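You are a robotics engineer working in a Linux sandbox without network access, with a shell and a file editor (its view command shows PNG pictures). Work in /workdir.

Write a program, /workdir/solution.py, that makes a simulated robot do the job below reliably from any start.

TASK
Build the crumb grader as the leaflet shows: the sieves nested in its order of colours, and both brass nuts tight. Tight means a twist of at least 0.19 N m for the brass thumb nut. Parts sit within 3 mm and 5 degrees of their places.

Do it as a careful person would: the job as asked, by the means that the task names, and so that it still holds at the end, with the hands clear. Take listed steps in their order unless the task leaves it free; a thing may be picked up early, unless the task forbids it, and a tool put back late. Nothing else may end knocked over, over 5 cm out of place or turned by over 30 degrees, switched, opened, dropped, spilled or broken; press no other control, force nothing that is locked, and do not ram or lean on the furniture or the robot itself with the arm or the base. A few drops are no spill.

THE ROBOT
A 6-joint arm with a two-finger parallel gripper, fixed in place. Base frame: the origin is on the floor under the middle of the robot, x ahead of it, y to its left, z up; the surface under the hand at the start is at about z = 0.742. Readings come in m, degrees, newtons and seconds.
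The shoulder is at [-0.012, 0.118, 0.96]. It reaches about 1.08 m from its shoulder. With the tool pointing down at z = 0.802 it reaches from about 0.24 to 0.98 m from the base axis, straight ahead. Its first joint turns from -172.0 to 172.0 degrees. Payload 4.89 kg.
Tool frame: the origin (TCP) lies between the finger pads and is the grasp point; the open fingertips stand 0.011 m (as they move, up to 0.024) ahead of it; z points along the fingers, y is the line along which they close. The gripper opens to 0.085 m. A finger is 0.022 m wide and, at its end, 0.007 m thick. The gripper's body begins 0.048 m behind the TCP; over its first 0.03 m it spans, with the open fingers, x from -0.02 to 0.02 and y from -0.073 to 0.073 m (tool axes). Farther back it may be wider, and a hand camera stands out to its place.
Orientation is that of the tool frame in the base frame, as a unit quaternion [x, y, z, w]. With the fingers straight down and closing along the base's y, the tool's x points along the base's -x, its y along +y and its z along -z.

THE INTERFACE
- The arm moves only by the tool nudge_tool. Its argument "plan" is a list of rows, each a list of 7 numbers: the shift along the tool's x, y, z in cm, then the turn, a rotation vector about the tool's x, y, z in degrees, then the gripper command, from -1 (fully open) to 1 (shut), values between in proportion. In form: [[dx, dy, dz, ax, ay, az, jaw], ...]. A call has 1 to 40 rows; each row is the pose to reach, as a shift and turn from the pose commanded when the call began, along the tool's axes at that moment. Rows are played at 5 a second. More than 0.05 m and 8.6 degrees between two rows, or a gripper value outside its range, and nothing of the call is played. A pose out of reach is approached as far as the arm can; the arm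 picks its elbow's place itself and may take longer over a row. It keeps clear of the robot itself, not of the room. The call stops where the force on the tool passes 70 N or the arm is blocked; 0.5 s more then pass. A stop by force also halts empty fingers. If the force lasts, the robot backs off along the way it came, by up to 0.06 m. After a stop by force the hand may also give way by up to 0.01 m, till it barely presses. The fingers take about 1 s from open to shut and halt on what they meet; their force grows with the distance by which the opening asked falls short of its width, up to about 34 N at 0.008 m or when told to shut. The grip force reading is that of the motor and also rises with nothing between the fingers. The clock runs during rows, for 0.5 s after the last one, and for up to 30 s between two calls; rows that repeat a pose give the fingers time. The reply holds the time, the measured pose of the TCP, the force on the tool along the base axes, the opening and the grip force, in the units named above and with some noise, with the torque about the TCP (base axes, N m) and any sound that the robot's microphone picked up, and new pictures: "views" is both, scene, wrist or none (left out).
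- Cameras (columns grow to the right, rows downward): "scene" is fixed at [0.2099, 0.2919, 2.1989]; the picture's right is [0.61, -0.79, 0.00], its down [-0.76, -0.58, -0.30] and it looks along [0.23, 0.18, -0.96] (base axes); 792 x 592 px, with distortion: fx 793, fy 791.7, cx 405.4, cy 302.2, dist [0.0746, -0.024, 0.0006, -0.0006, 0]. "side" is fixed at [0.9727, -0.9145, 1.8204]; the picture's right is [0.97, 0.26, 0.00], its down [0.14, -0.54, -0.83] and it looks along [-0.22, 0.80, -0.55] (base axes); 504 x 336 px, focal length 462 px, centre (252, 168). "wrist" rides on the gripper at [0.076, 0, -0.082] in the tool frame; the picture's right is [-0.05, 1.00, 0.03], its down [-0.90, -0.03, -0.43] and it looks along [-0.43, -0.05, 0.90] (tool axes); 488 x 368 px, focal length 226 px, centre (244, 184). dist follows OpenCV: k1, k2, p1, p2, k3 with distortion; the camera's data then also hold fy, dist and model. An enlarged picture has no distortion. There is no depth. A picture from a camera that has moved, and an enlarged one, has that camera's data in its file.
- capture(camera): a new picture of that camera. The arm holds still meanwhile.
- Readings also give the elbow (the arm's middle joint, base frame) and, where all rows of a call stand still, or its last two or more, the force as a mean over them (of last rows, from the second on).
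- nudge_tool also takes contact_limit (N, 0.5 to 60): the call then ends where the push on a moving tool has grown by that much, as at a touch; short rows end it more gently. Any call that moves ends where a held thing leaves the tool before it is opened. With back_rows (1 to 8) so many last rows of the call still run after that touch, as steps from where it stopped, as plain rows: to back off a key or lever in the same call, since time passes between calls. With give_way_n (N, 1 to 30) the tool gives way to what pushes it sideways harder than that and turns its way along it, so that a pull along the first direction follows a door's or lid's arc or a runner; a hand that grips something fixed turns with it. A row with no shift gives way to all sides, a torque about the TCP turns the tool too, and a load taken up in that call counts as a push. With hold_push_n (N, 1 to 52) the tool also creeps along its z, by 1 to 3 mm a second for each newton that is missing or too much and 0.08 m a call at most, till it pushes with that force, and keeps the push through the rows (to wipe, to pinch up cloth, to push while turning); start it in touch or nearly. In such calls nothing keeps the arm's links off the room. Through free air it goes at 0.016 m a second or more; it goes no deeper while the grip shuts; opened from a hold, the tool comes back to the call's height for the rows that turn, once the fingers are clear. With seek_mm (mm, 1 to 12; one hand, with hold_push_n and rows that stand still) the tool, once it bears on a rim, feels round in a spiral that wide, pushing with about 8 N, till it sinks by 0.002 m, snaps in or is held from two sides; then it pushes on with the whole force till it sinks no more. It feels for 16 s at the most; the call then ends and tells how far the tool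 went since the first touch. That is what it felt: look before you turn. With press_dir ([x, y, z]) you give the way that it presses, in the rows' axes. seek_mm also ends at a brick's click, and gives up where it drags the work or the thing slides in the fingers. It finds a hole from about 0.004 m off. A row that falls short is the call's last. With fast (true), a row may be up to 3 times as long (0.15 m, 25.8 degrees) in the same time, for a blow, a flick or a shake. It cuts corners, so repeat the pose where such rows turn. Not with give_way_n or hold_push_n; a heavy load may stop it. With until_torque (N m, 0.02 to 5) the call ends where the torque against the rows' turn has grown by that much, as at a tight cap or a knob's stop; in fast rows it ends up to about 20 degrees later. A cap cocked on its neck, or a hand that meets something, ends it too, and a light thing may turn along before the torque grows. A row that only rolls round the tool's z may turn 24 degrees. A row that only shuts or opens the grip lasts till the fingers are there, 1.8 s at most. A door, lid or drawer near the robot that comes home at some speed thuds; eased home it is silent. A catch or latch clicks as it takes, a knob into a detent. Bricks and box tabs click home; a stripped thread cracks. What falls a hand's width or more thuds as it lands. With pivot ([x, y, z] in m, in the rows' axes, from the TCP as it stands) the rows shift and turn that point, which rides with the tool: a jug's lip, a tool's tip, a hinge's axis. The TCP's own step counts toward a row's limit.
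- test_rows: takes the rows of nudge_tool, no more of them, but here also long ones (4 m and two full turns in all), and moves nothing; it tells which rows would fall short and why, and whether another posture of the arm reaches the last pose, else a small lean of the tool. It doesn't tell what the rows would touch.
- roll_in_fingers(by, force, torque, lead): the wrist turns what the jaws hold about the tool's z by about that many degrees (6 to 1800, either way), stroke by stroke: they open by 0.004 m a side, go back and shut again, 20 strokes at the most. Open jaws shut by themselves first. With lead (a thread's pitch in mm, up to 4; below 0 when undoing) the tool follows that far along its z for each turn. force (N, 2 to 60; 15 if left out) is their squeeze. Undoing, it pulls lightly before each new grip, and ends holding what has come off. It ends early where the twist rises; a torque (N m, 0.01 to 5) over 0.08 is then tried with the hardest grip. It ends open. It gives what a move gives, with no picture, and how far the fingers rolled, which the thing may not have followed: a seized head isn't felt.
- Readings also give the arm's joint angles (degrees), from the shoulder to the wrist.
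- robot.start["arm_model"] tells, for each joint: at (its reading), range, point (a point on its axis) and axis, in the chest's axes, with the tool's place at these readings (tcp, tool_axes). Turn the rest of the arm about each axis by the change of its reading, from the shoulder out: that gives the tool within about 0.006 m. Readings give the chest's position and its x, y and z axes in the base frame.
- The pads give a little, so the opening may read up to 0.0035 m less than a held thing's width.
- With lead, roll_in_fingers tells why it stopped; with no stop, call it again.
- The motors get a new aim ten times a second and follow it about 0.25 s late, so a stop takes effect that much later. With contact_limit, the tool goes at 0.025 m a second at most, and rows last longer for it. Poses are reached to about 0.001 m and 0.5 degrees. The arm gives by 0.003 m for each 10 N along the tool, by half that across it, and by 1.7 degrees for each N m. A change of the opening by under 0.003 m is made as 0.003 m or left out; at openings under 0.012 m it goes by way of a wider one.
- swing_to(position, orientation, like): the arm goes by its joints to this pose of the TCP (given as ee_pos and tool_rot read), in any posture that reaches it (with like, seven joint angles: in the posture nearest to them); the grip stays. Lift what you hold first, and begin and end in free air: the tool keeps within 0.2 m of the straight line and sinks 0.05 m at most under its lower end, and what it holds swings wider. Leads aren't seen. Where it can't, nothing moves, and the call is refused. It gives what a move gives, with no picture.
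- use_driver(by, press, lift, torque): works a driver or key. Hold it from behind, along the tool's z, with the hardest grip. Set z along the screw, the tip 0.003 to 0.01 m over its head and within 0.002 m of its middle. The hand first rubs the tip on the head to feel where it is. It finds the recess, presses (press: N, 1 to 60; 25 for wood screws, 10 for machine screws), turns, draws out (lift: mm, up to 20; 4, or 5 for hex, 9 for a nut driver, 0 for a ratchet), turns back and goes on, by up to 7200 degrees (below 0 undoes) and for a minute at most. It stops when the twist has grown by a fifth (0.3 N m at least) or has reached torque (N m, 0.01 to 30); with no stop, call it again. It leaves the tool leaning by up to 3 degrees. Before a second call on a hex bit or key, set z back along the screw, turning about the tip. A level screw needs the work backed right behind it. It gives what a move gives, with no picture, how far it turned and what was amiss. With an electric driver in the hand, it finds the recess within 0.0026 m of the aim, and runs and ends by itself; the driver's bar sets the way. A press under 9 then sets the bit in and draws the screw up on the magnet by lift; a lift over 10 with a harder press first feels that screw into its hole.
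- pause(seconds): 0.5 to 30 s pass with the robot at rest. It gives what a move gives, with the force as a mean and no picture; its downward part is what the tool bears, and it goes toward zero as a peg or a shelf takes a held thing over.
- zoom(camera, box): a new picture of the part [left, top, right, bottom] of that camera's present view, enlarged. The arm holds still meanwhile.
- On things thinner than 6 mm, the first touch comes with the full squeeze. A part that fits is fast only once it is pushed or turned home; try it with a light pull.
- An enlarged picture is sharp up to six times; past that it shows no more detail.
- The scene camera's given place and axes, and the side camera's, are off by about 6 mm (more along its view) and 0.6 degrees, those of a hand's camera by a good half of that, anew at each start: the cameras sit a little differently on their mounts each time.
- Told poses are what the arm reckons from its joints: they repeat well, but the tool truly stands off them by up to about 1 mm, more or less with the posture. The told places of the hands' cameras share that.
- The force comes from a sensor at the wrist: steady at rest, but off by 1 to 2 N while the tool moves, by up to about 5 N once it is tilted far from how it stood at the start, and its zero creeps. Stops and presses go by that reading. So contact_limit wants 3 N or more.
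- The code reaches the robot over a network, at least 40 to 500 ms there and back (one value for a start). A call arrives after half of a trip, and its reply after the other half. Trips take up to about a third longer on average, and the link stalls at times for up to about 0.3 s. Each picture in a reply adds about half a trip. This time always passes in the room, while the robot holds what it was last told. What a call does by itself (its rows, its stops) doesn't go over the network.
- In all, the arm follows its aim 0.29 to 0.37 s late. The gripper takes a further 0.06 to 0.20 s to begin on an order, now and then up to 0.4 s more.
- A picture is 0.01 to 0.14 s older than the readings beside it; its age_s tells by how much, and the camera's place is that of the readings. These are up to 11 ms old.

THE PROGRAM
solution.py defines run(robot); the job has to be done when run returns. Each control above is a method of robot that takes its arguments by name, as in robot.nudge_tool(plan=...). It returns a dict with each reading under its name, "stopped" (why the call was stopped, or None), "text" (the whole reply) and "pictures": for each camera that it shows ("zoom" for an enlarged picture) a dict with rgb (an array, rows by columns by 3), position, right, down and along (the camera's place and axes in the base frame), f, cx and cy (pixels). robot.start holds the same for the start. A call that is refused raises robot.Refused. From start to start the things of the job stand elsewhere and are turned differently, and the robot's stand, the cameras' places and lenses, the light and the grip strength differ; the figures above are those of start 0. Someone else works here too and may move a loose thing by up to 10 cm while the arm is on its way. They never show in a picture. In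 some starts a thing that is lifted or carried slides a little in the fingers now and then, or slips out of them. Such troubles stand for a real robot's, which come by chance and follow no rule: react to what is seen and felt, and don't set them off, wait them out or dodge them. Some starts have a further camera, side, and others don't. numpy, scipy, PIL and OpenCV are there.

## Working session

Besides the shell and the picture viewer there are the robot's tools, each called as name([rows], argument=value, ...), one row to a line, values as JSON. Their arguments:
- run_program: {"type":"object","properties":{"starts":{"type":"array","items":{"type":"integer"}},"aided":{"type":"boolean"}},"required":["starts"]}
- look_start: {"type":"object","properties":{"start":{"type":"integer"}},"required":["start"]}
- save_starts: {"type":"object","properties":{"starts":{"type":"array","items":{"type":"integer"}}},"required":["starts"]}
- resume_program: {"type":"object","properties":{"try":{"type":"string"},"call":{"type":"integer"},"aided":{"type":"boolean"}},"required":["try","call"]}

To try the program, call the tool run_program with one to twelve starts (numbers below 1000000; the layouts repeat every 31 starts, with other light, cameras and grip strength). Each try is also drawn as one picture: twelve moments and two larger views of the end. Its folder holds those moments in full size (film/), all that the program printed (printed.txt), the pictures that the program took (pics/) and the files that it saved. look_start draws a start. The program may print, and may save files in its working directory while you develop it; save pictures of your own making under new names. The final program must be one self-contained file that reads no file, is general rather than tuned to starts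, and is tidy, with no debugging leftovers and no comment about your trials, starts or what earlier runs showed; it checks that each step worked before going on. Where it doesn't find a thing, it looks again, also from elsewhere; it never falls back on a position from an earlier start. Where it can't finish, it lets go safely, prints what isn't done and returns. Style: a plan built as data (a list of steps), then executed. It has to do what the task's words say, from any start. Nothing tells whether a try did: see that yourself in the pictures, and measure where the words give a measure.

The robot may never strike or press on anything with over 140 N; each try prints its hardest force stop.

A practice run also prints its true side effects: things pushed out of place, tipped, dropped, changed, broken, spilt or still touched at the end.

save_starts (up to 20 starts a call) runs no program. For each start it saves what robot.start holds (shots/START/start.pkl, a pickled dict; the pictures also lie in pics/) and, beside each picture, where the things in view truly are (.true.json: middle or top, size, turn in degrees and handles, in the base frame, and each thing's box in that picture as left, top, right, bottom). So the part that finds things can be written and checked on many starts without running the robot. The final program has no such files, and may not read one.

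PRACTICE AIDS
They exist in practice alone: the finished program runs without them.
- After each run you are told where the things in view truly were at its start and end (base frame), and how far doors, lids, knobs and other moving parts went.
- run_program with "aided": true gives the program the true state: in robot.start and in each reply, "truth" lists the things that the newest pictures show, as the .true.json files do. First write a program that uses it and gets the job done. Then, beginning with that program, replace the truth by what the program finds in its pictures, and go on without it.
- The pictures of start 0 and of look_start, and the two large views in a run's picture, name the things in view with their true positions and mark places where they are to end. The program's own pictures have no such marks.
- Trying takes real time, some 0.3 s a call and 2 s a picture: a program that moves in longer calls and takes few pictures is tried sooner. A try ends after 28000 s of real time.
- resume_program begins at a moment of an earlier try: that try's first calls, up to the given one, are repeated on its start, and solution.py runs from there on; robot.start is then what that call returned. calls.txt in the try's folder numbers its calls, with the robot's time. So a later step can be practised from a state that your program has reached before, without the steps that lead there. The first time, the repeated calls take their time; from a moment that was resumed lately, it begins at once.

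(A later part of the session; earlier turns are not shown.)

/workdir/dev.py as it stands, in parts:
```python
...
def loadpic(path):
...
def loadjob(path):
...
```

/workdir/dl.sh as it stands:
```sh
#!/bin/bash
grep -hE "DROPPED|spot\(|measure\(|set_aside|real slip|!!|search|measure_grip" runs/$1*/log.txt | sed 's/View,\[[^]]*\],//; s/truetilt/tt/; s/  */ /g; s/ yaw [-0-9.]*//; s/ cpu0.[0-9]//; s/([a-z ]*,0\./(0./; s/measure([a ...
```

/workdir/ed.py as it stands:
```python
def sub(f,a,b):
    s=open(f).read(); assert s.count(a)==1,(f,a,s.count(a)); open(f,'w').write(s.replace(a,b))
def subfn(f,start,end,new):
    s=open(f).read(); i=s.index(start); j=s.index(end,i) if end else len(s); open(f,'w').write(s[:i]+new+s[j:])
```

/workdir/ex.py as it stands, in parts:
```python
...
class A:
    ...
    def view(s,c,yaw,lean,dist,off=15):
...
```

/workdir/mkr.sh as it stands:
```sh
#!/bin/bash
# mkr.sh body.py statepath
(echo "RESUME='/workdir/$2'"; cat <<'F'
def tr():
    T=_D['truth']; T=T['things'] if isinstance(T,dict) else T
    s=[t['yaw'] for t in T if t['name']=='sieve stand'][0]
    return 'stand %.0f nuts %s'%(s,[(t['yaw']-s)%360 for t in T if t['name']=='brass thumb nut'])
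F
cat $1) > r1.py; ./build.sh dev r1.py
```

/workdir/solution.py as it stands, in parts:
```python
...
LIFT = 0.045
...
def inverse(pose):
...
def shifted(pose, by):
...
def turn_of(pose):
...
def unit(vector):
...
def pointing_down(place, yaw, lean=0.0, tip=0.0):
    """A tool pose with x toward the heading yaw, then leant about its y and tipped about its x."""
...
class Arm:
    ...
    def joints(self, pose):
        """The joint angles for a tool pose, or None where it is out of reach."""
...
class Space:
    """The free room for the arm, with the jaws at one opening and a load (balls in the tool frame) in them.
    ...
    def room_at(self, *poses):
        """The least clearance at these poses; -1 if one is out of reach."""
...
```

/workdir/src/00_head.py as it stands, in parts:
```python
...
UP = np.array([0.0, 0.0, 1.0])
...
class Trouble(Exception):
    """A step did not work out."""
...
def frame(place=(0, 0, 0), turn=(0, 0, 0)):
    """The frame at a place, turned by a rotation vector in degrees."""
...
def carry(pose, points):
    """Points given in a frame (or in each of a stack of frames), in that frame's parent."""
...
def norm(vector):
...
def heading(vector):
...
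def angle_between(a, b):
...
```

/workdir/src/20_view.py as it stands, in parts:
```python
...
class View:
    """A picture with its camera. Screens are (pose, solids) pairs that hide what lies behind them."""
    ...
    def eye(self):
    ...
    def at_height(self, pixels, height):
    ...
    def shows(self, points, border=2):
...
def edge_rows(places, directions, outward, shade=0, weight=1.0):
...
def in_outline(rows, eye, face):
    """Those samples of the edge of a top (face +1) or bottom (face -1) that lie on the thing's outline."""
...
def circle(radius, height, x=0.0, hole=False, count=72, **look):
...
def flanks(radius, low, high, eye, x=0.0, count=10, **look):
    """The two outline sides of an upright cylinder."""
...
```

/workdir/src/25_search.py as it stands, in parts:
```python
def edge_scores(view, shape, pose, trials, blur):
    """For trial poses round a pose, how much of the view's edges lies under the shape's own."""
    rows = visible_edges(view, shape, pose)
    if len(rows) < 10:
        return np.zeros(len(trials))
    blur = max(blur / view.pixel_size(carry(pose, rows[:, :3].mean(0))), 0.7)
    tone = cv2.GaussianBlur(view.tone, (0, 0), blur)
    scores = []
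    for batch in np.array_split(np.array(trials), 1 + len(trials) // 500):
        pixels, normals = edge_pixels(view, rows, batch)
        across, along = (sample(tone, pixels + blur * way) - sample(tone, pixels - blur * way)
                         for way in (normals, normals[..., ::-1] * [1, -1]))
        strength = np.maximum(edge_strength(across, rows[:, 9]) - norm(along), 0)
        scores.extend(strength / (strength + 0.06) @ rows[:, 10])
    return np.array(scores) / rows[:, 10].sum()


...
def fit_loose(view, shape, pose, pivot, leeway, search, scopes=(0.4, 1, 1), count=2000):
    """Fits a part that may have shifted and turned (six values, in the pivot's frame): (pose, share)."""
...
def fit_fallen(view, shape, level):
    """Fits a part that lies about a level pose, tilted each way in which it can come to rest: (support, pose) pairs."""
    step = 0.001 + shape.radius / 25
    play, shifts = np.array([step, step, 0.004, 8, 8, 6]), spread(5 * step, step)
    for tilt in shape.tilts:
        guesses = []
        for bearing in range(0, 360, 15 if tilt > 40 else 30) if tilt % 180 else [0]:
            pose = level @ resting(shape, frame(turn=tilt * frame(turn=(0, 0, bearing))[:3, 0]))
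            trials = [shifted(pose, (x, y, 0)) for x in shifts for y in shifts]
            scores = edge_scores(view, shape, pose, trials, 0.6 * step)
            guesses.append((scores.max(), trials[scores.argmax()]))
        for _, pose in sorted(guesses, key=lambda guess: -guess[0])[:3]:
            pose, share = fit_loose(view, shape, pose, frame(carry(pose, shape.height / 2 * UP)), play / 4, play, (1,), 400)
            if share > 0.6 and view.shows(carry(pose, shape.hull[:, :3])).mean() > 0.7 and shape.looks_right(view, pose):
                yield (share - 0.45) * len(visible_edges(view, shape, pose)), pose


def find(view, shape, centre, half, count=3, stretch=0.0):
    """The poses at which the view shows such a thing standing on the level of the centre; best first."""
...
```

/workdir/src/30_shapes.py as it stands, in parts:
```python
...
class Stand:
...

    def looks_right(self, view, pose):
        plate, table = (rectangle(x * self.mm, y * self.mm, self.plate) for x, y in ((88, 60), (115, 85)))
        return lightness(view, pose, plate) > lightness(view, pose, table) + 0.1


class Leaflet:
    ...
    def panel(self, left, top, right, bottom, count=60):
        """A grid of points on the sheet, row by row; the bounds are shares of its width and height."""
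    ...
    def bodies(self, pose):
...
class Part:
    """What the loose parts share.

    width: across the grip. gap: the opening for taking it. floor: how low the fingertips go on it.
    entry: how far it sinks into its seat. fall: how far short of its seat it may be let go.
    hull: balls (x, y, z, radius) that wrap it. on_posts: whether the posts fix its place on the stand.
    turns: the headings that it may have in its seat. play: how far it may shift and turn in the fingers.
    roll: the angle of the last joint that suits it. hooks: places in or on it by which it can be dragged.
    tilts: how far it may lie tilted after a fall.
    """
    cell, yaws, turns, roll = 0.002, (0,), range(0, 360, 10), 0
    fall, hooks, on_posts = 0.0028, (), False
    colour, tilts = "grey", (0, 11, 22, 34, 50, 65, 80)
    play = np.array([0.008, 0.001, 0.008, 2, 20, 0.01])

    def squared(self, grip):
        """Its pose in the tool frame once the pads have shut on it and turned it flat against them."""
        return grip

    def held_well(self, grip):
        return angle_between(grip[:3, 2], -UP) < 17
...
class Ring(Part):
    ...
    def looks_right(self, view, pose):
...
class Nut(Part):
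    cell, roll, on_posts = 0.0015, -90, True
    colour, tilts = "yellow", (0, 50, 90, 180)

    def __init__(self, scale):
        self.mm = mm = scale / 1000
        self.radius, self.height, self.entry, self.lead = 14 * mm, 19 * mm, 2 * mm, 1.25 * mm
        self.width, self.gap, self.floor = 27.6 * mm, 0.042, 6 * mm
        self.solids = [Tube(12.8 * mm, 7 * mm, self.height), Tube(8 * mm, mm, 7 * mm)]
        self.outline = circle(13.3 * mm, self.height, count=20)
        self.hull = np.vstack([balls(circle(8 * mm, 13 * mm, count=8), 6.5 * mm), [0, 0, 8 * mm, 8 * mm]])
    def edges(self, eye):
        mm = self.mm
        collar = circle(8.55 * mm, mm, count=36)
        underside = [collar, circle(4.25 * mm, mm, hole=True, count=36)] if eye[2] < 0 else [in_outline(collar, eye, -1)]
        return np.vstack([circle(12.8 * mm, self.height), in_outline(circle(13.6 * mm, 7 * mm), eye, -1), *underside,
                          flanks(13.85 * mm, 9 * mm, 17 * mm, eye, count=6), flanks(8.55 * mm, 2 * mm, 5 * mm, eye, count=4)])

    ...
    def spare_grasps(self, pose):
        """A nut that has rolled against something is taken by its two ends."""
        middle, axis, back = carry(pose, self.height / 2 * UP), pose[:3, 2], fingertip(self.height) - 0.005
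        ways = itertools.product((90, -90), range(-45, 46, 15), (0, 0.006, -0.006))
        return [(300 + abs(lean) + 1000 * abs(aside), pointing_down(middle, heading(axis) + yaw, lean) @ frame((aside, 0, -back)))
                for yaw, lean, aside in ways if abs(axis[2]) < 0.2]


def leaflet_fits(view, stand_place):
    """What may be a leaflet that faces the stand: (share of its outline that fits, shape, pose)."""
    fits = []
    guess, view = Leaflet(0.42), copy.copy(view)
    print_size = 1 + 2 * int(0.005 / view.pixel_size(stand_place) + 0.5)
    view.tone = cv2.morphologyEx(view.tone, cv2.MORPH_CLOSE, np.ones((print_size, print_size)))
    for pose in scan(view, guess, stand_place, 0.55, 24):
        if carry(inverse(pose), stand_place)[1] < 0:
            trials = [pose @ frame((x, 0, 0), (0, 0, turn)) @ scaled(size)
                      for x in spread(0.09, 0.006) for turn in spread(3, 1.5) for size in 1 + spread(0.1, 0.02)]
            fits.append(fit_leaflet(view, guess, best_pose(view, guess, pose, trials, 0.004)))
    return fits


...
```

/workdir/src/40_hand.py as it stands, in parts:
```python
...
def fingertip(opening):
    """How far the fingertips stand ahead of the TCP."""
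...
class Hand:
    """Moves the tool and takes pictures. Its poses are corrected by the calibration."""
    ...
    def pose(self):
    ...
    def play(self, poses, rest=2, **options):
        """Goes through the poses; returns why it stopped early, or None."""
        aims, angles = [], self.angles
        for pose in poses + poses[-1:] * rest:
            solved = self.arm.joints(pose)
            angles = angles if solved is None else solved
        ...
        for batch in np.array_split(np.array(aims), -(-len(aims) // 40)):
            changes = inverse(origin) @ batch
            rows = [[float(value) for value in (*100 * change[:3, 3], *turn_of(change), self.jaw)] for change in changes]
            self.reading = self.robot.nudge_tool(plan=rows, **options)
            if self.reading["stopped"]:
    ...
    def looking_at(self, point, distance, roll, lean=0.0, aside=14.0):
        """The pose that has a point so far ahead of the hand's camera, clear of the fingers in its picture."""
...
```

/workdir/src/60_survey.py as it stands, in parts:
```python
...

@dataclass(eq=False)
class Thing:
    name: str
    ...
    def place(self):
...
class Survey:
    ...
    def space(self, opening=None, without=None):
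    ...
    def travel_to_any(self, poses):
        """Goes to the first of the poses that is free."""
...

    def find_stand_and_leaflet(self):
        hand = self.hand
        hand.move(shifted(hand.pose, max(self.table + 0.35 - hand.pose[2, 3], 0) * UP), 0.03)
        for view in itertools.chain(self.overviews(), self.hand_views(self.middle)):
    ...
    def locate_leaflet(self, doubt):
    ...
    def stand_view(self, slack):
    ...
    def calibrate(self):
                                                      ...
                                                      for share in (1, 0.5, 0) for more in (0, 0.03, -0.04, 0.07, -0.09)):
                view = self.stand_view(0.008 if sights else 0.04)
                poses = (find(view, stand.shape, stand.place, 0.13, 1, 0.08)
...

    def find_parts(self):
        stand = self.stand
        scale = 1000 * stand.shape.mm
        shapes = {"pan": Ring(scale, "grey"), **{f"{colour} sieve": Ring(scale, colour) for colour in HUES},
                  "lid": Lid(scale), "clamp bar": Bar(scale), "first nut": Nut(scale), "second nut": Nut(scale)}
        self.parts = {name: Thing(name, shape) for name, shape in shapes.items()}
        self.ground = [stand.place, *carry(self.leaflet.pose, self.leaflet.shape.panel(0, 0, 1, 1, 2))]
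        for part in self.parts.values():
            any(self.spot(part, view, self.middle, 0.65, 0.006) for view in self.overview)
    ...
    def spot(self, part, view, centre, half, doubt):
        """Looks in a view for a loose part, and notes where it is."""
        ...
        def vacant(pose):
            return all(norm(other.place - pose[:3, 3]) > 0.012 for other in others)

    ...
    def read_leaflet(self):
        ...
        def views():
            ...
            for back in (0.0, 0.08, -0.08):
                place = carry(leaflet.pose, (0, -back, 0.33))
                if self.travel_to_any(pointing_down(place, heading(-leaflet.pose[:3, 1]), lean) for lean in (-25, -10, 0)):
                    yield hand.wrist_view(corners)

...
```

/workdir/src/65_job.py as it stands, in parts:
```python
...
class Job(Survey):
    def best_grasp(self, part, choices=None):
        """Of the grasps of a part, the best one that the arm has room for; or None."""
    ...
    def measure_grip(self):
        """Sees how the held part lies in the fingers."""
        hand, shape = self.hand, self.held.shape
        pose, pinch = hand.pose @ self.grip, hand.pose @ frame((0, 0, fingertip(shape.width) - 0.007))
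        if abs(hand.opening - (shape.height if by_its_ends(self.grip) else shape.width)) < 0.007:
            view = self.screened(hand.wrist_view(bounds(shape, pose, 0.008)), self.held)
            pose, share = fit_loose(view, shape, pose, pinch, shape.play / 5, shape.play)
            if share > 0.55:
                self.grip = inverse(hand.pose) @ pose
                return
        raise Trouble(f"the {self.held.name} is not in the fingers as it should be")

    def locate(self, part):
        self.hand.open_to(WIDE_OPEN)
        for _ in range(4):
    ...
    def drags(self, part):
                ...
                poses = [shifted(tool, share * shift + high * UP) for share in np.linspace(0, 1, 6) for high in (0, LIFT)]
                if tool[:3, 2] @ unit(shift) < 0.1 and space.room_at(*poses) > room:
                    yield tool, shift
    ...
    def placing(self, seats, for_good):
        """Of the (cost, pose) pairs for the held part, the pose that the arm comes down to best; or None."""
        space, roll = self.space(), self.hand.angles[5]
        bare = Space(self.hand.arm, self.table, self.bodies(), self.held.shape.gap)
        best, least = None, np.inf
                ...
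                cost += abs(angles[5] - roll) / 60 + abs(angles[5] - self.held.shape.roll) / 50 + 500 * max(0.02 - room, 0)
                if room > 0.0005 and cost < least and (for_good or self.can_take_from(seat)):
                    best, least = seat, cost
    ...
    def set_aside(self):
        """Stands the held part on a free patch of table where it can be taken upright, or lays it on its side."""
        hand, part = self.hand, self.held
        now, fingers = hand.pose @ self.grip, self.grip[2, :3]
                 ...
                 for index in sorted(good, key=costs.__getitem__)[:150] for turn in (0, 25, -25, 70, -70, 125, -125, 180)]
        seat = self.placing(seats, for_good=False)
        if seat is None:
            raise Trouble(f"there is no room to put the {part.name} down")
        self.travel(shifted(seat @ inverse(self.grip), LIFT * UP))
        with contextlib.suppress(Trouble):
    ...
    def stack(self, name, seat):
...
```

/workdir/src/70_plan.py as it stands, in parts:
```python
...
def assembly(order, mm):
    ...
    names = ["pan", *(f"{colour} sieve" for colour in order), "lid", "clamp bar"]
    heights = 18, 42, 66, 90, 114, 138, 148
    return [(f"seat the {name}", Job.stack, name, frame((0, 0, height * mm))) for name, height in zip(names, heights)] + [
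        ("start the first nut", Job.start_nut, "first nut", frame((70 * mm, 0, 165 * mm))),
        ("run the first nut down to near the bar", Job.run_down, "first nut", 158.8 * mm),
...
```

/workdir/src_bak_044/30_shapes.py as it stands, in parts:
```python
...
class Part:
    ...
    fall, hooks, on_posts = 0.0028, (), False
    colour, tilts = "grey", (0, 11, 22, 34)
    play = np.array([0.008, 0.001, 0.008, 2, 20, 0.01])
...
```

View /tmp/m.png

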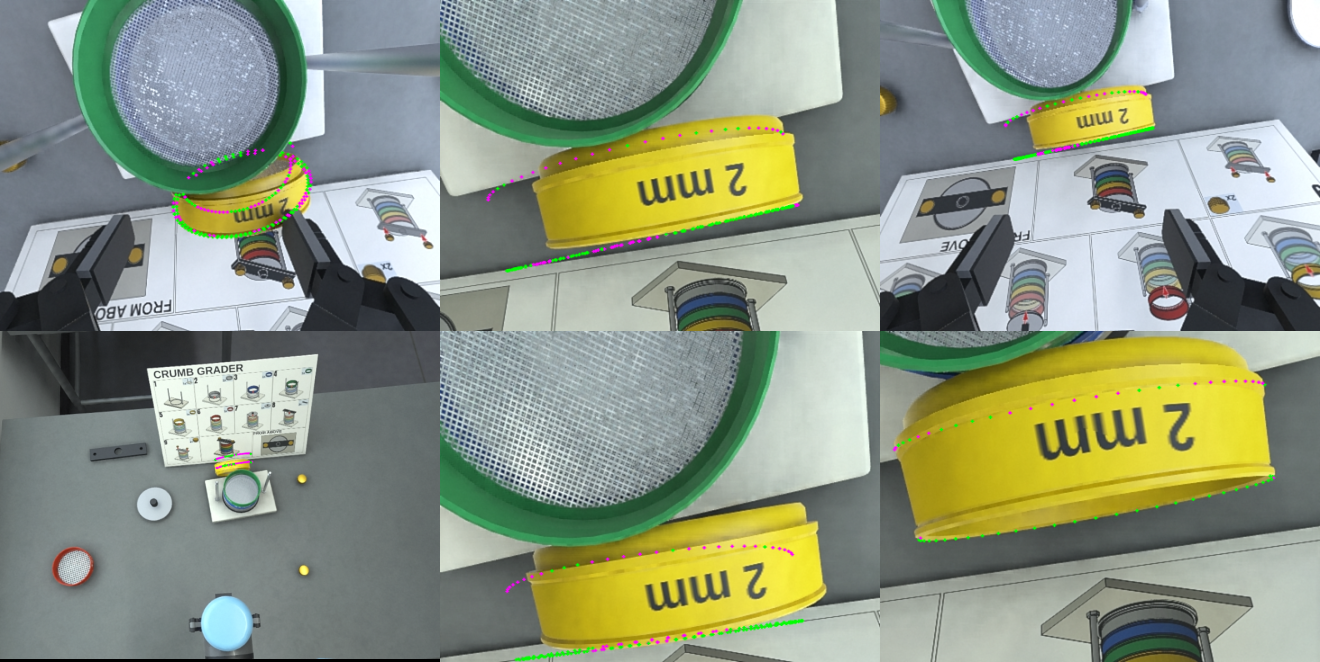

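```bash
cd /workdir && python3 - <<'E'
from ed import *
sub('src/30_shapes.py','colour, tilts = "grey", (0, 11, 22, 34, 50, 65, 80)','colour, tilts = "grey", (0, 11, 22, 34)')
E
cp b_drop.py b_x.py; cat >> b_x.py <<'E'
NAME,SEAT,SEED,N,TRIES='lid',138,1,6,2
def DROP(job,part,rng,k):
    r,h=(rng.uniform(0.09,0.125),rng.uniform(0.045,0.09)) if k<3 else (rng.uniform(0.004,0.016),0.158)
    if NAME!='lid': r,h=(rng.uniform(0.09,0.15),rng.uniform(0.045,0.09)) if k<3 else (rng.uniform(0.0,0.01),0.182)
    a=rng.uniform(0,2*np.pi)
    return frame(job.stand.place+[r*np.cos(a),r*np.sin(a),h],(0,0,rng.uniform(0,360) if NAME=='lid' or k<3 else heading(job.stand.pose[:3,0])+180*rng.integers(2)))
_res=resumed
def resumed(job):
    global NAME,SEAT
    _res(job); job.stack('lid',job.parts['lid'].seat)
    NAME,SEAT='clamp bar',148
    _res(job); job.stack(NAME,job.parts[NAME].seat)
E
./mkr.sh b_x.py runs/039_start25/state_159.pkl
```

```text
2043 solution.py
```

resume_program(try="runs/039_start25", call=159, aided=true)

```text
start 25: the program ran to its end; ended at 1154 s after 241 calls; force stops 0; side effects: none; picture: runs/047_start25/film.png
truly, at the start (base frame, m): sieve stand middle [0.52, 0.509, 0.827], turned 139.0 degrees; bottom pan middle [0.28, 0.491, 0.76], turned 152.0 degrees; blue sieve middle [0.797, 0.375, 0.76], turned -128.0 degrees; green sieve middle [0.558, 0.135, 0.76], turned 5.0 degrees; yellow sieve middle [0.635, 0.317, 0.76], turned 117.0 degrees; red sieve middle [0.074, 0.734, 0.76], turned 58.0 degrees; sieve lid middle [0.344, 0.688, 0.76], turned -137.0 degrees; clamp bar middle [0.399, 0.883, 0.749], turned 137.0 degrees; brass thumb nut middle [0.459, 0.243, 0.754], turned -99.0 degrees; brass thumb nut middle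 [0.674, 0.4, 0.754], turned -140.0 degrees
truly, at the end (base frame, m): sieve stand middle [0.52, 0.509, 0.827], turned 139.0 degrees; bottom pan middle [0.519, 0.509, 0.777], turned 82.0 degrees; blue sieve middle [0.52, 0.508, 0.801], turned -167.0 degrees; green sieve middle [0.52, 0.509, 0.825], turned 14.0 degrees; yellow sieve middle [0.521, 0.509, 0.849], turned 126.0 degrees; red sieve middle [0.52, 0.509, 0.872], turned 9.0 degrees; sieve lid middle [0.52, 0.509, 0.897], turned 24.0 degrees; clamp bar middle [0.519, 0.509, 0.896], turned 140.0 degrees; brass thumb nut middle [0.459, 0.243, 0.754], turned -99.0 degrees; brass thumb nut middle [0.677, 0.399, 0.754], turned -139.0 degrees; grader leaflet middle [0.67, 0.659, 0.879], turned -45.0 degrees
fetch 4: the clamp bar can't be reached
fetch 4: the clamp bar can't be reached
```

```bash
cd /workdir && ./dl.sh 047 | cut -c1-120 | head -80
```

```text
162 spot(0.0250,0.0010) -> True [344.2 687.3 743.8|yaw-0.0 tilt0.0]ERR [ 0.2 -0.7 -0.3] tt 0
169 measure_grip() grip[-0.3 0.8 38.0|yaw-119.9 tilt0.4] op20.8 ERR [-0.3 -0.4 -0.2] tt 0
171 real slip stopped in row 5: the held thing left the tool; the commanded pose is now the measured one
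173 DROPPED ERR [-8.2 5. 49.7] tt 0
178 spot(0.0300,0.0020) -> True [379.3 620.4 744.0|yaw0.0 tilt0.2]ERR [-0.7 -0.6 -0.1] tt 0 cpu4.7
180 spot(0.0250,0.0010) -> True [379.4 620.4 743.8|yaw-0.0 tilt0.0]ERR [-0.6 -0.6 -0.3] tt 0
187 measure_grip() grip[0.2 0.5 37.7|yaw-134.8 tilt0.1] op20.8 ERR [-0.7 -0.6 -0.1] tt 0
195 DROPPED ERR [ 1.4 1.9 68.2] tt 12
200 spot(0.0300,0.0020) -> True [399.6 476.9 754.4|yaw-0.8 tilt13.0]ERR [-0.8 -0.8 0.9] tt 12 cpu6.3
202 measure True ERR [-0.9 -0.3 0.4] tt 12
210 measure_grip() grip[0.5 0.7 38.1|yaw-135.2 tilt1.2] op20.8 ERR [-0.6 0.1 0.2] tt 12
215 DROPPED ERR [ 4.5 8. 80. ] tt 0
220 spot(0.0300,0.0020) -> True [429.4 428.5 744.2|yaw-3.0 tilt0.5]ERR [-0.7 0.4 0.1] tt 0 cpu6.2
222 spot(0.0250,0.0010) -> True [429.8 428.5 743.8|yaw0.0 tilt0.0]ERR [-0.2 0.5 -0.3] tt 0
229 measure_grip() grip[-0.0 0.5 38.2|yaw-179.8 tilt0.4] op20.8 ERR [-0.4 0.4 -0.2] tt 0
234 DROPPED ERR [-1.4 -0.7 18. ] tt 10
239 spot(0.0300,0.0020) -> False [515.6 507.4 743.8|yaw165.0 tilt0.0] cpu3.0
239 search(lid)
240 spot(0.2000,0.0030) -> True [514.2 507.5 884.2|yaw-0.2 tilt9.9]ERR [-0.1 -0.2 -0.2] tt 10 cpu5.3
242 spot(0.0300,0.0020) -> True [514.0 507.6 884.0|yaw-0.1 tilt9.9]ERR [-0.2 -0.1 -0.4] tt 10 cpu5.1
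244 measure True ERR [ 0. 0.6 -0.3] tt 10
251 measure_grip() grip[0.1 0.5 38.4|yaw-164.9 tilt0.3] op20.4 ERR [-0.3 -0.2 -0.8] tt 10
256 DROPPED ERR [-1.7 -0. 19. ] tt 14
261 spot(0.0300,0.0020) -> False [516.3 505.0 743.8|yaw-53.3 tilt0.0] cpu4.9
261 search(lid)
262 spot(0.2000,0.0030) -> True [515.6 503.8 884.7|yaw-3.2 tilt12.9]ERR [-1.4 0.7 1.2] tt 13 cpu5.5
264 spot(0.0300,0.0020) -> True [516.5 503.5 883.6|yaw-2.9 tilt12.9]ERR [-0.5 0.3 0.1] tt 13 cpu5.3
266 measure True ERR [-0.5 0.3 0.1] tt 13
274 measure_grip() grip[0.0 0.2 37.6|yaw-120.3 tilt0.4] op20.8 ERR [-0.9 0.3 0.2] tt 13
276 measure_grip() grip[-0.1 0.3 37.7|yaw-120.3 tilt0.4] op20.8 ERR [-0.1 0.4 0.2] tt 13
278 measure_grip() grip[-0.1 0.4 38.2|yaw-120.3 tilt0.4] op20.8 ERR [-0.1 0.7 -0.3] tt 0
285 measure True ERR [-0.6 -0.2 -0.8] tt 0
288 spot(0.0250,0.0010) -> True [398.3 883.3 743.8|yaw137.1 tilt0.0]ERR [-0.7 0.3 -0.2] tt 0
297 spot(0.0250,0.0010) -> True [360.9 844.0 743.8|yaw137.3 tilt0.0]ERR [-0.1 -0. -0.2] tt 0
304 measure_grip() grip[0.0 0.2 24.5|yaw179.8 tilt0.2] op37.6 ERR [-0.9 -1. 0.2] tt 0
310 DROPPED ERR [10.9 6.1 79.7] tt 180
315 spot(0.0300,0.0020) -> True [410.9 419.5 745.2|yaw133.5 tilt2.7]ERR [-0.2 0.3 1.2] tt 180 cpu9.4
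317 spot(0.0250,0.0010) -> True [410.6 419.1 743.8|yaw133.6 tilt0.0]ERR [-0.4 0.1 -0.2] tt 180
324 measure_grip() grip[0.2 0.4 24.5|yaw-0.2 tilt0.2] op37.6 ERR [-0.1 0.2 0. ] tt 180
333 DROPPED ERR [ 0.8 0.7 68.1] tt 180
338 spot(0.0300,0.0020) -> True [377.3 497.8 744.1|yaw96.6 tilt0.2]ERR [-0.7 -0.2 0. ] tt 180 cpu10.7
340 spot(0.0250,0.0010) -> True [377.0 498.3 743.8|yaw96.6 tilt0.0]ERR [-1. 0.3 -0.2] tt 180
347 measure_grip() grip[-24.2 0.3 24.4|yaw180.0 tilt0.1] op37.6 ERR [-1.1 0.2 0. ] tt 180
354 DROPPED ERR [-4.9 -0.9 64.7] tt 180
359 spot(0.0300,0.0020) -> True [624.3 410.5 761.8|yaw171.2 tilt2.1]ERR [-0.8 0.7 -1.2] tt 180 cpu10.4
361 measure True ERR [-0.6 0.2 -1.1] tt 180
368 measure_grip() grip[-0.7 0.5 24.8|yaw0.3 tilt0.9] op37.6 ERR [-0.4 0.7 -0.8] tt 180
373 DROPPED ERR [ 0.6 0. 34.4] tt 180
378 spot(0.0300,0.0020) -> False [519.5 509.0 743.8|yaw139.6 tilt0.0] cpu7.1
378 search(clamp bar)
379 spot(0.2000,0.0030) -> True [595.4 553.2 899.7|yaw137.0 tilt15.2]ERR [75.9 43. 8.5] tt 180 cpu8.7
381 spot(0.0300,0.0020) -> False [595.4 553.2 899.7|yaw137.0 tilt15.2] cpu10.6
381 search(clamp bar)
382 spot(0.2000,0.0030) -> False None cpu10.3
384 spot(0.6500,0.0060) -> True [490.4 998.3 769.1|yaw134.8 tilt15.3]ERR [ -29.6 488.4 -122.2] tt 180 cpu15.6
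386 spot(0.0300,0.0020) -> True [485.3 970.6 753.8|yaw134.9 tilt50.1]ERR [ -31. 464.3 -139. ] tt 180 cpu7.0
388 measure True ERR [ -20.7 457.9 -144.9] tt 180
388 !! take(clamp bar) the clamp bar can't be reached
392 spot(0.0300,0.0020) -> True [486.4 966.1 753.8|yaw135.0 tilt45.3]ERR [ -30.2 459.6 -138.7] tt 180 cpu6.7
394 measure True ERR [ -29.3 458.7 -139.6] tt 180
394 !! take(clamp bar) the clamp bar can't be reached
398 spot(0.0300,0.0020) -> True [487.1 971.8 748.5|yaw135.3 tilt45.0]ERR [ -29.4 465.3 -144. ] tt 180 cpu6.1
400 measure True ERR [ -33.7 475.6 -148.1] tt 180
400 !! take(clamp bar) the clamp bar can't be reached
400 !! stack(clamp bar,[0.0 0.0 146.3|yaw0.0 tilt0.0]) the clamp bar can't be reached
```

```bash
cd /workdir && D=runs/047_start25; python3 mont.py /tmp/m.png 3 440 $D/o359* $D/o378* $D/o379* $D/o381* $D/o384* $D/o386*; grep -E "^ *(378|379|384) .*fit_fallen" $D/log.txt | sed 's/  */ /g' | cut -c1-150
```

```text
 378 1036.1 fit_fallen [490.3 478.0 743.8|yaw150.0 tilt0.0] -> 
 378 1036.1 fit_fallen [550.3 478.0 743.8|yaw42.0 tilt0.0] -> 
 378 1036.1 fit_fallen [541.2 542.2 764.8|yaw141.0 tilt0.0] -> 
 378 1036.1 fit_fallen [487.2 482.2 764.8|yaw138.0 tilt0.0] -> 
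 378 1036.1 fit_fallen [469.0 551.4 890.2|yaw141.0 tilt0.0] -> 
 378 1036.1 fit_fallen [493.0 533.4 890.2|yaw141.0 tilt0.0] -> 
 379 1036.1 fit_fallen [579.5 631.0 743.8|yaw135.0 tilt0.0] -> 
 379 1036.1 fit_fallen [579.5 577.0 743.8|yaw135.0 tilt0.0] -> 
 379 1036.1 fit_fallen [596.5 611.1 764.8|yaw135.0 tilt0.0] -> 
 379 1036.1 fit_fallen [542.5 549.1 764.8|yaw147.0 tilt0.0] -> 
 379 1036.1 fit_fallen [600.7 549.9 890.2|yaw135.0 tilt0.0] -> 15:26
 379 1036.1 fit_fallen [548.7 603.9 890.2|yaw138.0 tilt0.0] -> 
 384 1082.6 fit_fallen [522.8 974.6 743.8|yaw138.0 tilt0.0] -> 23:37 25:35 24:37 29:36 30:36 34:37
 384 1082.6 fit_fallen [492.8 1004.6 743.8|yaw135.0 tilt0.0] -> 21:31 28:37 24:34 29:38 34:40
 384 1082.6 fit_fallen [517.4 964.3 764.8|yaw138.0 tilt0.0] -> 14:31 22:36 22:37 26:38 31:38 34:38 36:30
 384 1082.6 fit_fallen [487.4 992.3 764.8|yaw135.0 tilt0.0] -> 17:36 15:40 15:37 30:34 25:33 34:31 34:38
 384 1082.6 fit_fallen [475.8 898.7 890.2|yaw135.0 tilt0.0] -> 
 384 1082.6 fit_fallen [455.8 918.7 890.2|yaw135.0 tilt0.0] -> 
```

View /tmp/m.png

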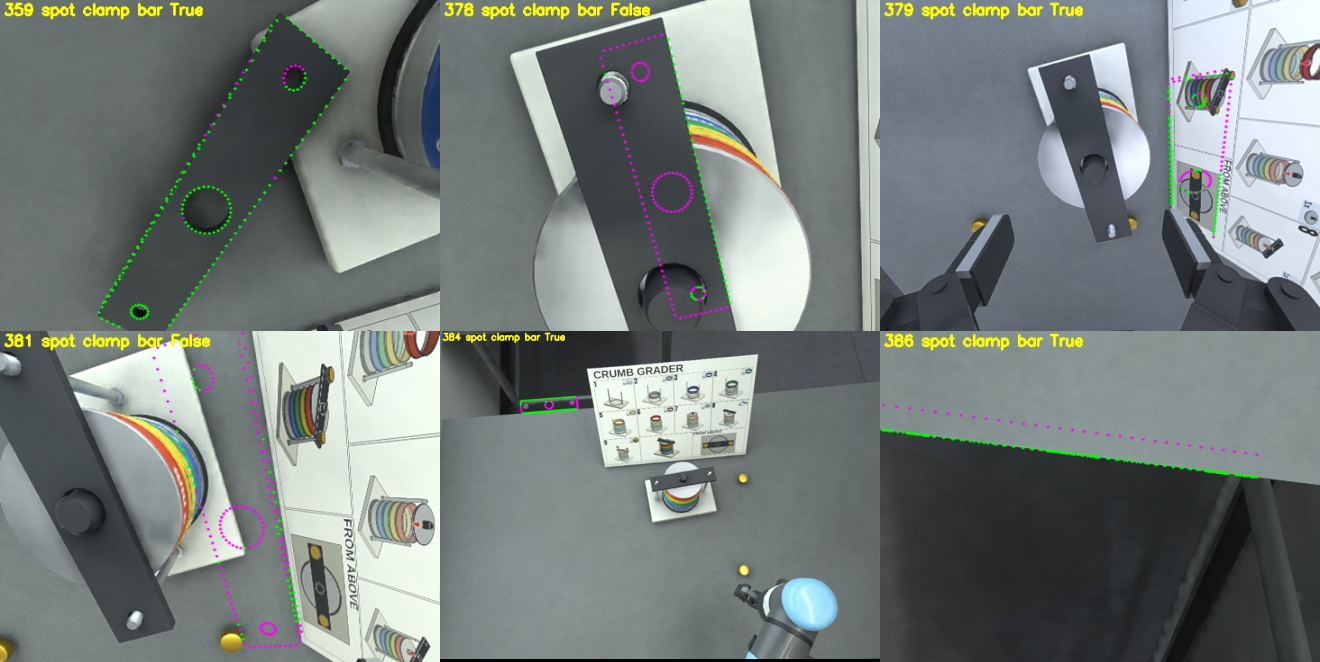

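```bash
cd /workdir && export OPENBLAS_NUM_THREADS=1 && python3 - <<'E'
from ed import *
sub('src/60_survey.py','''            return all(norm(other.place - pose[:3, 3]) > 0.012 for other in others)''','''            return all(other.seated or norm(other.place - pose[:3, 3]) > 0.012 for other in others)''')
sub('src/25_search.py','''            if share > 0.6 and view.shows(carry(pose, shape.hull[:, :3])).mean() > 0.7 and shape.looks_right(view, pose):
''','''            whole = view.shows(carry(pose, shape.hull[:, :3])).mean() > 0.7
            if share > shape.match and whole and shape.looks_right(view, pose):
''')
sub('src/30_shapes.py','''    tilts: how far it may lie tilted after a fall.
''','''    tilts: how far it may lie tilted after a fall. match: the share of its edges that has to fit then.
''')
sub('src/30_shapes.py','colour, tilts = "grey", (0, 11, 22, 34)','colour, tilts, match = "grey", (0, 11, 22, 34), 0.7')
sub('src/30_shapes.py','colour, tilts = "yellow", (0, 50, 90, 180)','colour, tilts, match = "yellow", (0, 47, 90, 180), 0.6')
E
cat > t_fall2.py <<'E'
from dev import *
import sys,time,re
ims=[]
for d,st,first,name,cs in (('047',375,159,'clamp bar',(315,338,359,379,382,384,386)),('047',236,159,'lid',(200,240,262)),('046',212,111,'yellow sieve',(133,154,216,225))):
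  d='runs/%s_start25'%d
  j=loadjob(d+'/state_%d.pkl'%st); p=j.parts[name]; p0=p.pose
  calls=[int(l.split()[0]) for l in open(d+'/calls.txt') if l.split()[-1] in('zoom','capture') and int(l.split()[0])>first]
  pics=sorted(glob.glob(d+'/pics/*.png'))[-len(calls):]
  for c in cs:
    f=pics[calls.index(c)]; v=View(loadpic(f)); v.pose=v.pose@(j.hand.scene_error if 'scene' in f else j.hand.wrist_error)
    p.fallen=True; t0=time.time(); z='zoom' in f
    r=j.spot(p,v,v.at_height(v.size/2,j.table+.005) if z else j.middle if 'scene' in f else p0[:3,3],.03 if z else .65 if 'scene' in f else .2,.002)
    print(name,c,r,r and (p.place,'%.0f'%angle_between(p.pose[:3,2],UP),j.best_grasp(p) is not None),'%.1f'%(time.time()-t0))
E
python3 t_fall2.py
```

```text
clamp bar 315 True (array([0.411 , 0.4202, 0.7456]), '3', True) 9.4
clamp bar 338 True (array([0.3771, 0.4986, 0.7444]), '0', True) 9.2
clamp bar 359 True (array([0.6245, 0.4112, 0.7626]), '1', True) 8.8
clamp bar 379 True (array([0.5179, 0.5086, 0.8919]), '14', True) 7.3
clamp bar 382 True (array([0.5196, 0.511 , 0.8923]), '2', True) 8.7
clamp bar 384 True (array([0.5154, 0.5059, 0.8964]), '12', True) 12.3
clamp bar 386 True (array([0.465 , 0.9678, 0.7745]), '50', False) 6.1
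lid 200 True (array([0.3995, 0.4777, 0.7553]), '13', True) 5.1
lid 240 True (array([0.5141, 0.5081, 0.8846]), '10', True) 5.2
lid 262 True (array([0.5155, 0.5044, 0.8853]), '13', True) 4.8
yellow sieve 133 True (array([0.3937, 0.5264, 0.7544]), '13', True) 9.5
yellow sieve 154 False False 6.2
yellow sieve 216 False False 7.0
yellow sieve 225 False False 7.0
```

```bash
cd /workdir && python3 - <<'E'
from ed import *
sub('src/65_job.py','''        seat = self.placing(seats, for_good=False)
        if seat is None:
            raise Trouble(f"there is no room to put the {part.name} down")
''','''        seat = self.placing(seats, for_good=False)
        if seat is None:
            seat = part.pose
''')
sub('src/65_job.py','''        """Stands the held part on a free patch of table where it can be taken upright, or lays it on its side."""
''','''        """Stands the held part on a free patch of table, or lays it there on its side; else it goes back."""
''')
E
awk 'length>120 {print FILENAME":"FNR": "$0}' src/*.py | sed 's/^src.//'; python3 -m pyflakes --version 2>&1 | head -1
```

```text
20_view.py:162:         sides.append(edge_rows(steps[:, None] * along + sign * off * across + height * UP, along, sign * across, **look))
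20_view.py:211:     offset = offsets[2:-2][best] + np.clip(0.25 * (after - before) / np.maximum(2 * middle - before - after, 1e-6), -0.3, 0.3)
25_search.py:125:             pose, share = fit_loose(view, shape, pose, frame(carry(pose, shape.height / 2 * UP)), play / 4, play, (1,), 400)
30_shapes.py:40:     STEP_PANELS = ((0.67, 0.08, 0.76, 0.19), (0.91, 0.08, 0.99, 0.19), (0.19, 0.37, 0.28, 0.48), (0.43, 0.37, 0.52, 0.48))
30_shapes.py:58:         across, down = (axis.ravel() for axis in np.meshgrid(np.linspace(left, right, count), np.linspace(top, bottom, count)))
30_shapes.py:171:         self.outline = np.vstack([rectangle(85 * mm, 19 * mm, self.height, 0.01), circle(12 * mm, self.height, count=10)])
30_shapes.py:208:         underside = [collar, circle(4.25 * mm, mm, hole=True, count=36)] if eye[2] < 0 else [in_outline(collar, eye, -1)]
30_shapes.py:210:                           flanks(13.85 * mm, 9 * mm, 17 * mm, eye, count=6), flanks(8.55 * mm, 2 * mm, 5 * mm, eye, count=4)])
30_shapes.py:224:         return [(300 + abs(lean) + 1000 * abs(aside), pointing_down(middle, heading(axis) + yaw, lean) @ frame((aside, 0, -back)))
40_hand.py:23:     extras = [(0.084, 0, -0.096, 0.024), (0.055, 0, -0.11, 0.012), (-0.044, 0, -0.095, 0.022), (-0.044, 0, -0.113, 0.022)]
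40_hand.py:78:             rows = [[float(value) for value in (*100 * change[:3, 3], *turn_of(change), self.jaw)] for change in changes]
60_survey.py:125:             stands = [(seen.shows(carry(pose, self.stand.shape.outline[:, :3])).mean(), pose) for seen in self.overview[-2:]
60_survey.py:147:         """Sees the stand from near and far, for its pose and scale and the errors of the joints and the hand's camera."""
60_survey.py:149:         viewpoints = [(0, 0, 0.48, 14), (0, -22, 0.3, 14), (-75, -18, 0.46, 5), (-160, 0, 0.28, 14), (-160, 0, 0.48, 20),
60_survey.py:152:             if len(sights) < 8 and self.travel_to_any(hand.looking_at(stand.place, distance + more, roll, lean * share, aside)
60_survey.py:153:                                                       for share in (1, 0.5, 0) for more in (0, 0.03, -0.04, 0.07, -0.09)):
60_survey.py:219:         beside_leaflet = carry(inverse(self.leaflet.pose), self.ground) * [1, 0, 0] + [0, 0.3 * self.leaflet.shape.width, 0]
60_survey.py:262:                 if self.travel_to_any(pointing_down(place, heading(-leaflet.pose[:3, 1]), lean) for lean in (-25, -10, 0)):
65_job.py:43:                 room = space.room_at(pose, shifted(pose, LIFT * UP), *(pose @ frame((0, 0, -back)) for back in (0.02, 0.045)))
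65_job.py:98:         return np.min(gaps, axis=0), np.array([-cv2.pointPolygonTest(known, tuple(place[:2]), True) for place in places])
65_job.py:116:         leant = [pointing_down((0, 0, 0), yaw, lean) for lean in (28, -28, 38, -38, 48, -48, 55) for yaw in range(0, 360, 5)]
65_job.py:118:             tools = [shifted(tool, carry(part.pose, hook) - carry(tool, (-0.011 * np.sign(tool[2, 0]), 0, fingertip(0))))
65_job.py:121:                 poses = [shifted(tool, share * shift + high * UP) for share in np.linspace(0, 1, 6) for high in (0, LIFT)]
65_job.py:181:                 room = min(space.room_at(shifted(tool, LIFT * UP)) + 0.01, bare.room_at(tool, tool @ frame((0, 0, -0.04))))
65_job.py:182:                 cost += abs(angles[5] - roll) / 60 + abs(angles[5] - self.held.shape.roll) / 50 + 500 * max(0.02 - room, 0)
65_job.py:207:                  for index in sorted(good, key=costs.__getitem__)[:150] for turn in (0, 25, -25, 70, -70, 125, -125, 180)]
70_plan.py:19:     return [(f"seat the {name}", Job.stack, name, frame((0, 0, height * mm))) for name, height in zip(names, heights)] + [
python3.13: No module named pyflakes
```

```bash
cd /workdir && export OPENBLAS_NUM_THREADS=1 && rm -rf src_bak_047 && cp -r src src_bak_047 && python3 - <<'E'
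from ed import *
f='src/20_view.py'
sub(f,'''        sides.append(edge_rows(steps[:, None] * along + sign * off * across + height * UP, along, sign * across, **look))
''','''        places = steps[:, None] * along + sign * off * across + height * UP
        sides.append(edge_rows(places, along, sign * across, **look))
''')
sub(f,'''    offset = offsets[2:-2][best] + np.clip(0.25 * (after - before) / np.maximum(2 * middle - before - after, 1e-6), -0.3, 0.3)
''','''    crest = 0.25 * (after - before) / np.maximum(2 * middle - before - after, 1e-6)
    offset = offsets[2:-2][best] + np.clip(crest, -0.3, 0.3)
''')
f='src/25_search.py'
sub(f,'''            pose, share = fit_loose(view, shape, pose, frame(carry(pose, shape.height / 2 * UP)), play / 4, play, (1,), 400)
''','''            middle = frame(carry(pose, shape.height / 2 * UP))
            pose, share = fit_loose(view, shape, pose, middle, play / 4, play, (1,), 400)
''')
sub(f,'def edge_scores(','# ---------------------------------------------------------------- searching pictures for shapes and colours\n\ndef edge_scores(')
f='src/30_shapes.py'
sub(f,'''(0.91, 0.08, 0.99, 0.19), (0.19,''','''(0.91, 0.08, 0.99, 0.19),
                   (0.19,''')
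sub(f,'''        across, down = (axis.ravel() for axis in np.meshgrid(np.linspace(left, right, count), np.linspace(top, bottom, count)))
''','''        across, down = map(np.ravel, np.meshgrid(np.linspace(left, right, count), np.linspace(top, bottom, count)))
''')
sub(f,'''self.height, 0.01), circle(12 * mm, self.height, count=10)])''','''self.height, 0.01),
                                  circle(12 * mm, self.height, count=10)])''')
subfn(f,'''        collar = circle(8.55''','''    def looks_right(self, view, pose):
        head =''','''        collar, hole = circle(8.55 * mm, mm, count=36), circle(4.25 * mm, mm, hole=True, count=36)
        underside = [collar, hole] if eye[2] < 0 else [in_outline(collar, eye, -1)]
        return np.vstack([circle(12.8 * mm, self.height), in_outline(circle(13.6 * mm, 7 * mm), eye, -1), *underside,
                          flanks(13.85 * mm, 9 * mm, 17 * mm, eye, count=6),
                          flanks(8.55 * mm, 2 * mm, 5 * mm, eye, count=4)])

''')
subfn(f,'''        middle, axis, back = carry(''','''def leaflet_fits''','''        middle, axis = carry(pose, self.height / 2 * UP), pose[:3, 2]
        if abs(axis[2]) < 0.2:
            for yaw, lean, aside in itertools.product((90, -90), range(-45, 46, 15), (0, 0.006, -0.006)):
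                tool = pointing_down(middle, heading(axis) + yaw, lean)
                yield 300 + abs(lean) + 1000 * abs(aside), tool @ frame((aside, 0, 0.005 - fingertip(self.height)))


''')
f='src/40_hand.py'
sub(f,'''    extras = [(0.084, 0, -0.096, 0.024), (0.055, 0, -0.11, 0.012), (-0.044, 0, -0.095, 0.022), (-0.044, 0, -0.113, 0.022)]
    return np.vstack([one, one * [1, -1, 1, 1], middle, extras])
''','''    camera = [(0.084, 0, -0.096, 0.024), (0.055, 0, -0.11, 0.012)]
    housing = [(-0.044, 0, z, 0.022) for z in (-0.095, -0.113)]
    return np.vstack([one, one * [1, -1, 1, 1], middle, camera, housing])
''')
sub(f,'''            changes = inverse(origin) @ batch
            rows = [[float(value) for value in (*100 * change[:3, 3], *turn_of(change), self.jaw)] for change in changes]
''','''            rows = [np.r_[100 * step[:3, 3], turn_of(step), self.jaw].tolist() for step in inverse(origin) @ batch]
''')
f='src/60_survey.py'
sub(f,'''            stands = [(seen.shows(carry(pose, self.stand.shape.outline[:, :3])).mean(), pose) for seen in self.overview[-2:]
                      for pose in find(seen, self.stand.shape, self.middle, 0.55, 3, 0.08)[:1]]
            if stands and self.stand.pose is None:
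                self.stand.pose, self.stand.doubt = max(stands, key=lambda stand: stand[0])[1], 0.03
            if self.stand.pose is not None and self.locate_leaflet(0.045):
''','''            fits = [(seen.shows(carry(pose, stand.shape.outline[:, :3])).mean(), pose) for seen in self.overview[-2:]
                    for pose in find(seen, stand.shape, self.middle, 0.55, 3, 0.08)[:1]]
            if fits and stand.pose is None:
                stand.pose, stand.doubt = max(fits, key=lambda fit: fit[0])[1], 0.03
            if stand.pose is not None and self.locate_leaflet(0.045):
''')
sub(f,'''    def find_stand_and_leaflet(self):
        hand = self.hand
''','''    def find_stand_and_leaflet(self):
        hand, stand = self.hand, self.stand
''')
subfn(f,'''        """Sees the stand from near and far''','''                view = self.stand_view(''','''        """Sees the stand from near and far, for its pose and scale and the errors of the joints and hand camera."""
        hand, stand, sights = self.hand, self.stand, []
        for roll, lean, distance, aside in VIEWPOINTS * 2:
            choices = (hand.looking_at(stand.place, distance + more, roll, lean * share, aside)
                       for share in (1, 0.5, 0) for more in (0, 0.03, -0.04, 0.07, -0.09))
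            if len(sights) < 8 and self.travel_to_any(choices):
''')
sub(f,'''@dataclass(eq=False)
''','''# Where the hand's camera measures the stand from: roll, lean, distance and angle aside, as in Hand.looking_at.
VIEWPOINTS = [(0, 0, 0.48, 14), (0, -22, 0.3, 14), (-75, -18, 0.46, 5), (-160, 0, 0.28, 14), (-160, 0, 0.48, 20),
              (-80, 12, 0.29, 14), (0, 12, 0.46, 5), (80, 12, 0.29, 20), (160, 0, 0.48, 8), (80, -15, 0.3, 14)]


@dataclass(eq=False)
''')
sub(f,'''        self.ground = [stand.place, *carry(self.leaflet.pose, self.leaflet.shape.panel(0, 0, 1, 1, 2))]
''','''        self.ground = [stand.place, *carry(leaflet.pose, leaflet.shape.panel(0, 0, 1, 1, 2))]
''')
sub(f,'''        beside_leaflet = carry(inverse(self.leaflet.pose), self.ground) * [1, 0, 0] + [0, 0.3 * self.leaflet.shape.width, 0]
        self.ground += list(carry(self.leaflet.pose, beside_leaflet))
''','''        beside_leaflet = carry(inverse(leaflet.pose), self.ground) * [1, 0, 0] + [0, 0.3 * leaflet.shape.width, 0]
        self.ground += list(carry(leaflet.pose, beside_leaflet))
''')
sub(f,'''    def find_parts(self):
        stand = self.stand
''','''    def find_parts(self):
        """Notes where the parts lie, and by that how far the table reaches. A hidden one is searched for later."""
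        stand, leaflet = self.stand, self.leaflet
''')
sub(f,'''                place = carry(leaflet.pose, (0, -back, 0.33))
                if self.travel_to_any(pointing_down(place, heading(-leaflet.pose[:3, 1]), lean) for lean in (-25, -10, 0)):
''','''                place, yaw = carry(leaflet.pose, (0, -back, 0.33)), heading(-leaflet.pose[:3, 1])
                if self.travel_to_any(pointing_down(place, yaw, lean) for lean in (-25, -10, 0)):
''')
f='src/65_job.py'
sub(f,'''                room = space.room_at(pose, shifted(pose, LIFT * UP), *(pose @ frame((0, 0, -back)) for back in (0.02, 0.045)))
''','''                approach = [pose @ frame((0, 0, -back)) for back in (0, 0.02, 0.045)]
                room = space.room_at(*approach, shifted(pose, LIFT * UP))
''')
sub(f,'''        return np.min(gaps, axis=0), np.array([-cv2.pointPolygonTest(known, tuple(place[:2]), True) for place in places])
''','''        outside = [-cv2.pointPolygonTest(known, tuple(place[:2]), True) for place in places]
        return np.min(gaps, axis=0), np.array(outside)
''')
subfn(f,'''        leant = [pointing_down(''','''                if tool[:3, 2] @ unit(shift)''','''        leans = 28, -28, 38, -38, 48, -48, 55
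        leant = [pointing_down((0, 0, 0), yaw, lean) for lean in leans for yaw in range(0, 360, 5)]
        on_corner = [tool @ frame((0.011 * np.sign(tool[2, 0]), 0, -fingertip(0))) for tool in leant]
        for room, hook in itertools.product((0.008, 0.003, -0.002), part.shape.hooks):
            tools = [shifted(tool, carry(part.pose, hook)) for tool in on_corner]
            for shift, tool in itertools.product(shifts, [tool for tool in tools if space.room_at(tool) > room]):
                poses = [shifted(tool, fifths / 5 * shift + high * UP) for fifths in range(6) for high in (0, LIFT)]
''')
subfn(f,'''        space, roll = self.space(), self.hand.angles[5]
        bare''','''                if room > 0.0005 and cost''','''        hand, shape = self.hand, self.held.shape
        loaded, bare = self.space(), Space(hand.arm, self.table, self.bodies(), shape.gap)
        best, least = None, np.inf
        for cost, seat in seats:
            tool = seat @ inverse(self.grip)
            angles = hand.arm.joints(tool)
            if angles is not None and cost < least:
                room = min(loaded.room_at(shifted(tool, LIFT * UP)) + 0.01,
                           bare.room_at(tool, tool @ frame((0, 0, -0.04))))
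                cost += abs(angles[5] - hand.angles[5]) / 60 + abs(angles[5] - shape.roll) / 50
                cost += 500 * max(0.02 - room, 0)
''')
sub(f,'''                 for index in sorted(good, key=costs.__getitem__)[:150] for turn in (0, 25, -25, 70, -70, 125, -125, 180)]
''','''                 for index in good[costs[good].argsort()[:150]] for turn in (0, 25, -25, 70, -70, 125, -125, 180)]
''')
f='src/70_plan.py'
sub(f,'''    heights = 18, 42, 66, 90, 114, 138, 148
    return [(f"seat the {name}", Job.stack, name, frame((0, 0, height * mm))) for name, height in zip(names, heights)] + [
''','''    seats = [frame((0, 0, height * mm)) for height in (18, 42, 66, 90, 114, 138, 148)]
    return [(f"seat the {name}", Job.stack, name, seat) for name, seat in zip(names, seats)] + [
''')
E
awk 'length>120 {print FILENAME":"FNR": "$0}' src/*.py; ./build.sh; python3 t_drag.py 3 26 30; python3 - <<'E'
import ast,re
s=open('/workdir/solution.py').read(); t=ast.parse(s)
names=[n.name for n in ast.walk(t) if isinstance(n,(ast.FunctionDef,ast.ClassDef))]
print('defined once only:',[n for n in set(names) if len(re.findall(r'\b'+n+r'\b',s))<=names.count(n) and not n.startswith('__')])
for fn in ast.walk(t):
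    if isinstance(fn,ast.FunctionDef):
        st={n.id for n in ast.walk(fn) if isinstance(n,ast.Name) and isinstance(n.ctx,ast.Store)}; ld={n.id for n in ast.walk(fn) if isinstance(n,ast.Name) and isinstance(n.ctx,ast.Load)}
        if st-ld-{'_'}: print(fn.name,st-ld-{'_'})
st={n.attr for n in ast.walk(t) if isinstance(n,ast.Attribute) and isinstance(n.ctx,ast.Store)}; ld={n.attr for n in ast.walk(t) if isinstance(n,ast.Attribute) and isinstance(n.ctx,ast.Load)}; print(st-ld)
E
```

```text
1877 solution.py
3 ['bar grasp False drag (array([0.001, 0.001, 0.03 ]), 28, 15, array([-0.057, -0.057,  0.   ])) 0.7s']
26 ['bar grasp False drag (array([0.079, 0.013, 0.033]), 55, -5, array([-0.251,  0.067,  0.   ])) 0.8s']
30 ['bar grasp False drag (array([0.   , 0.002, 0.03 ]), 28, 10, array([-0.164, -0.044,  0.   ])) 0.5s']
defined once only: []
set()
```

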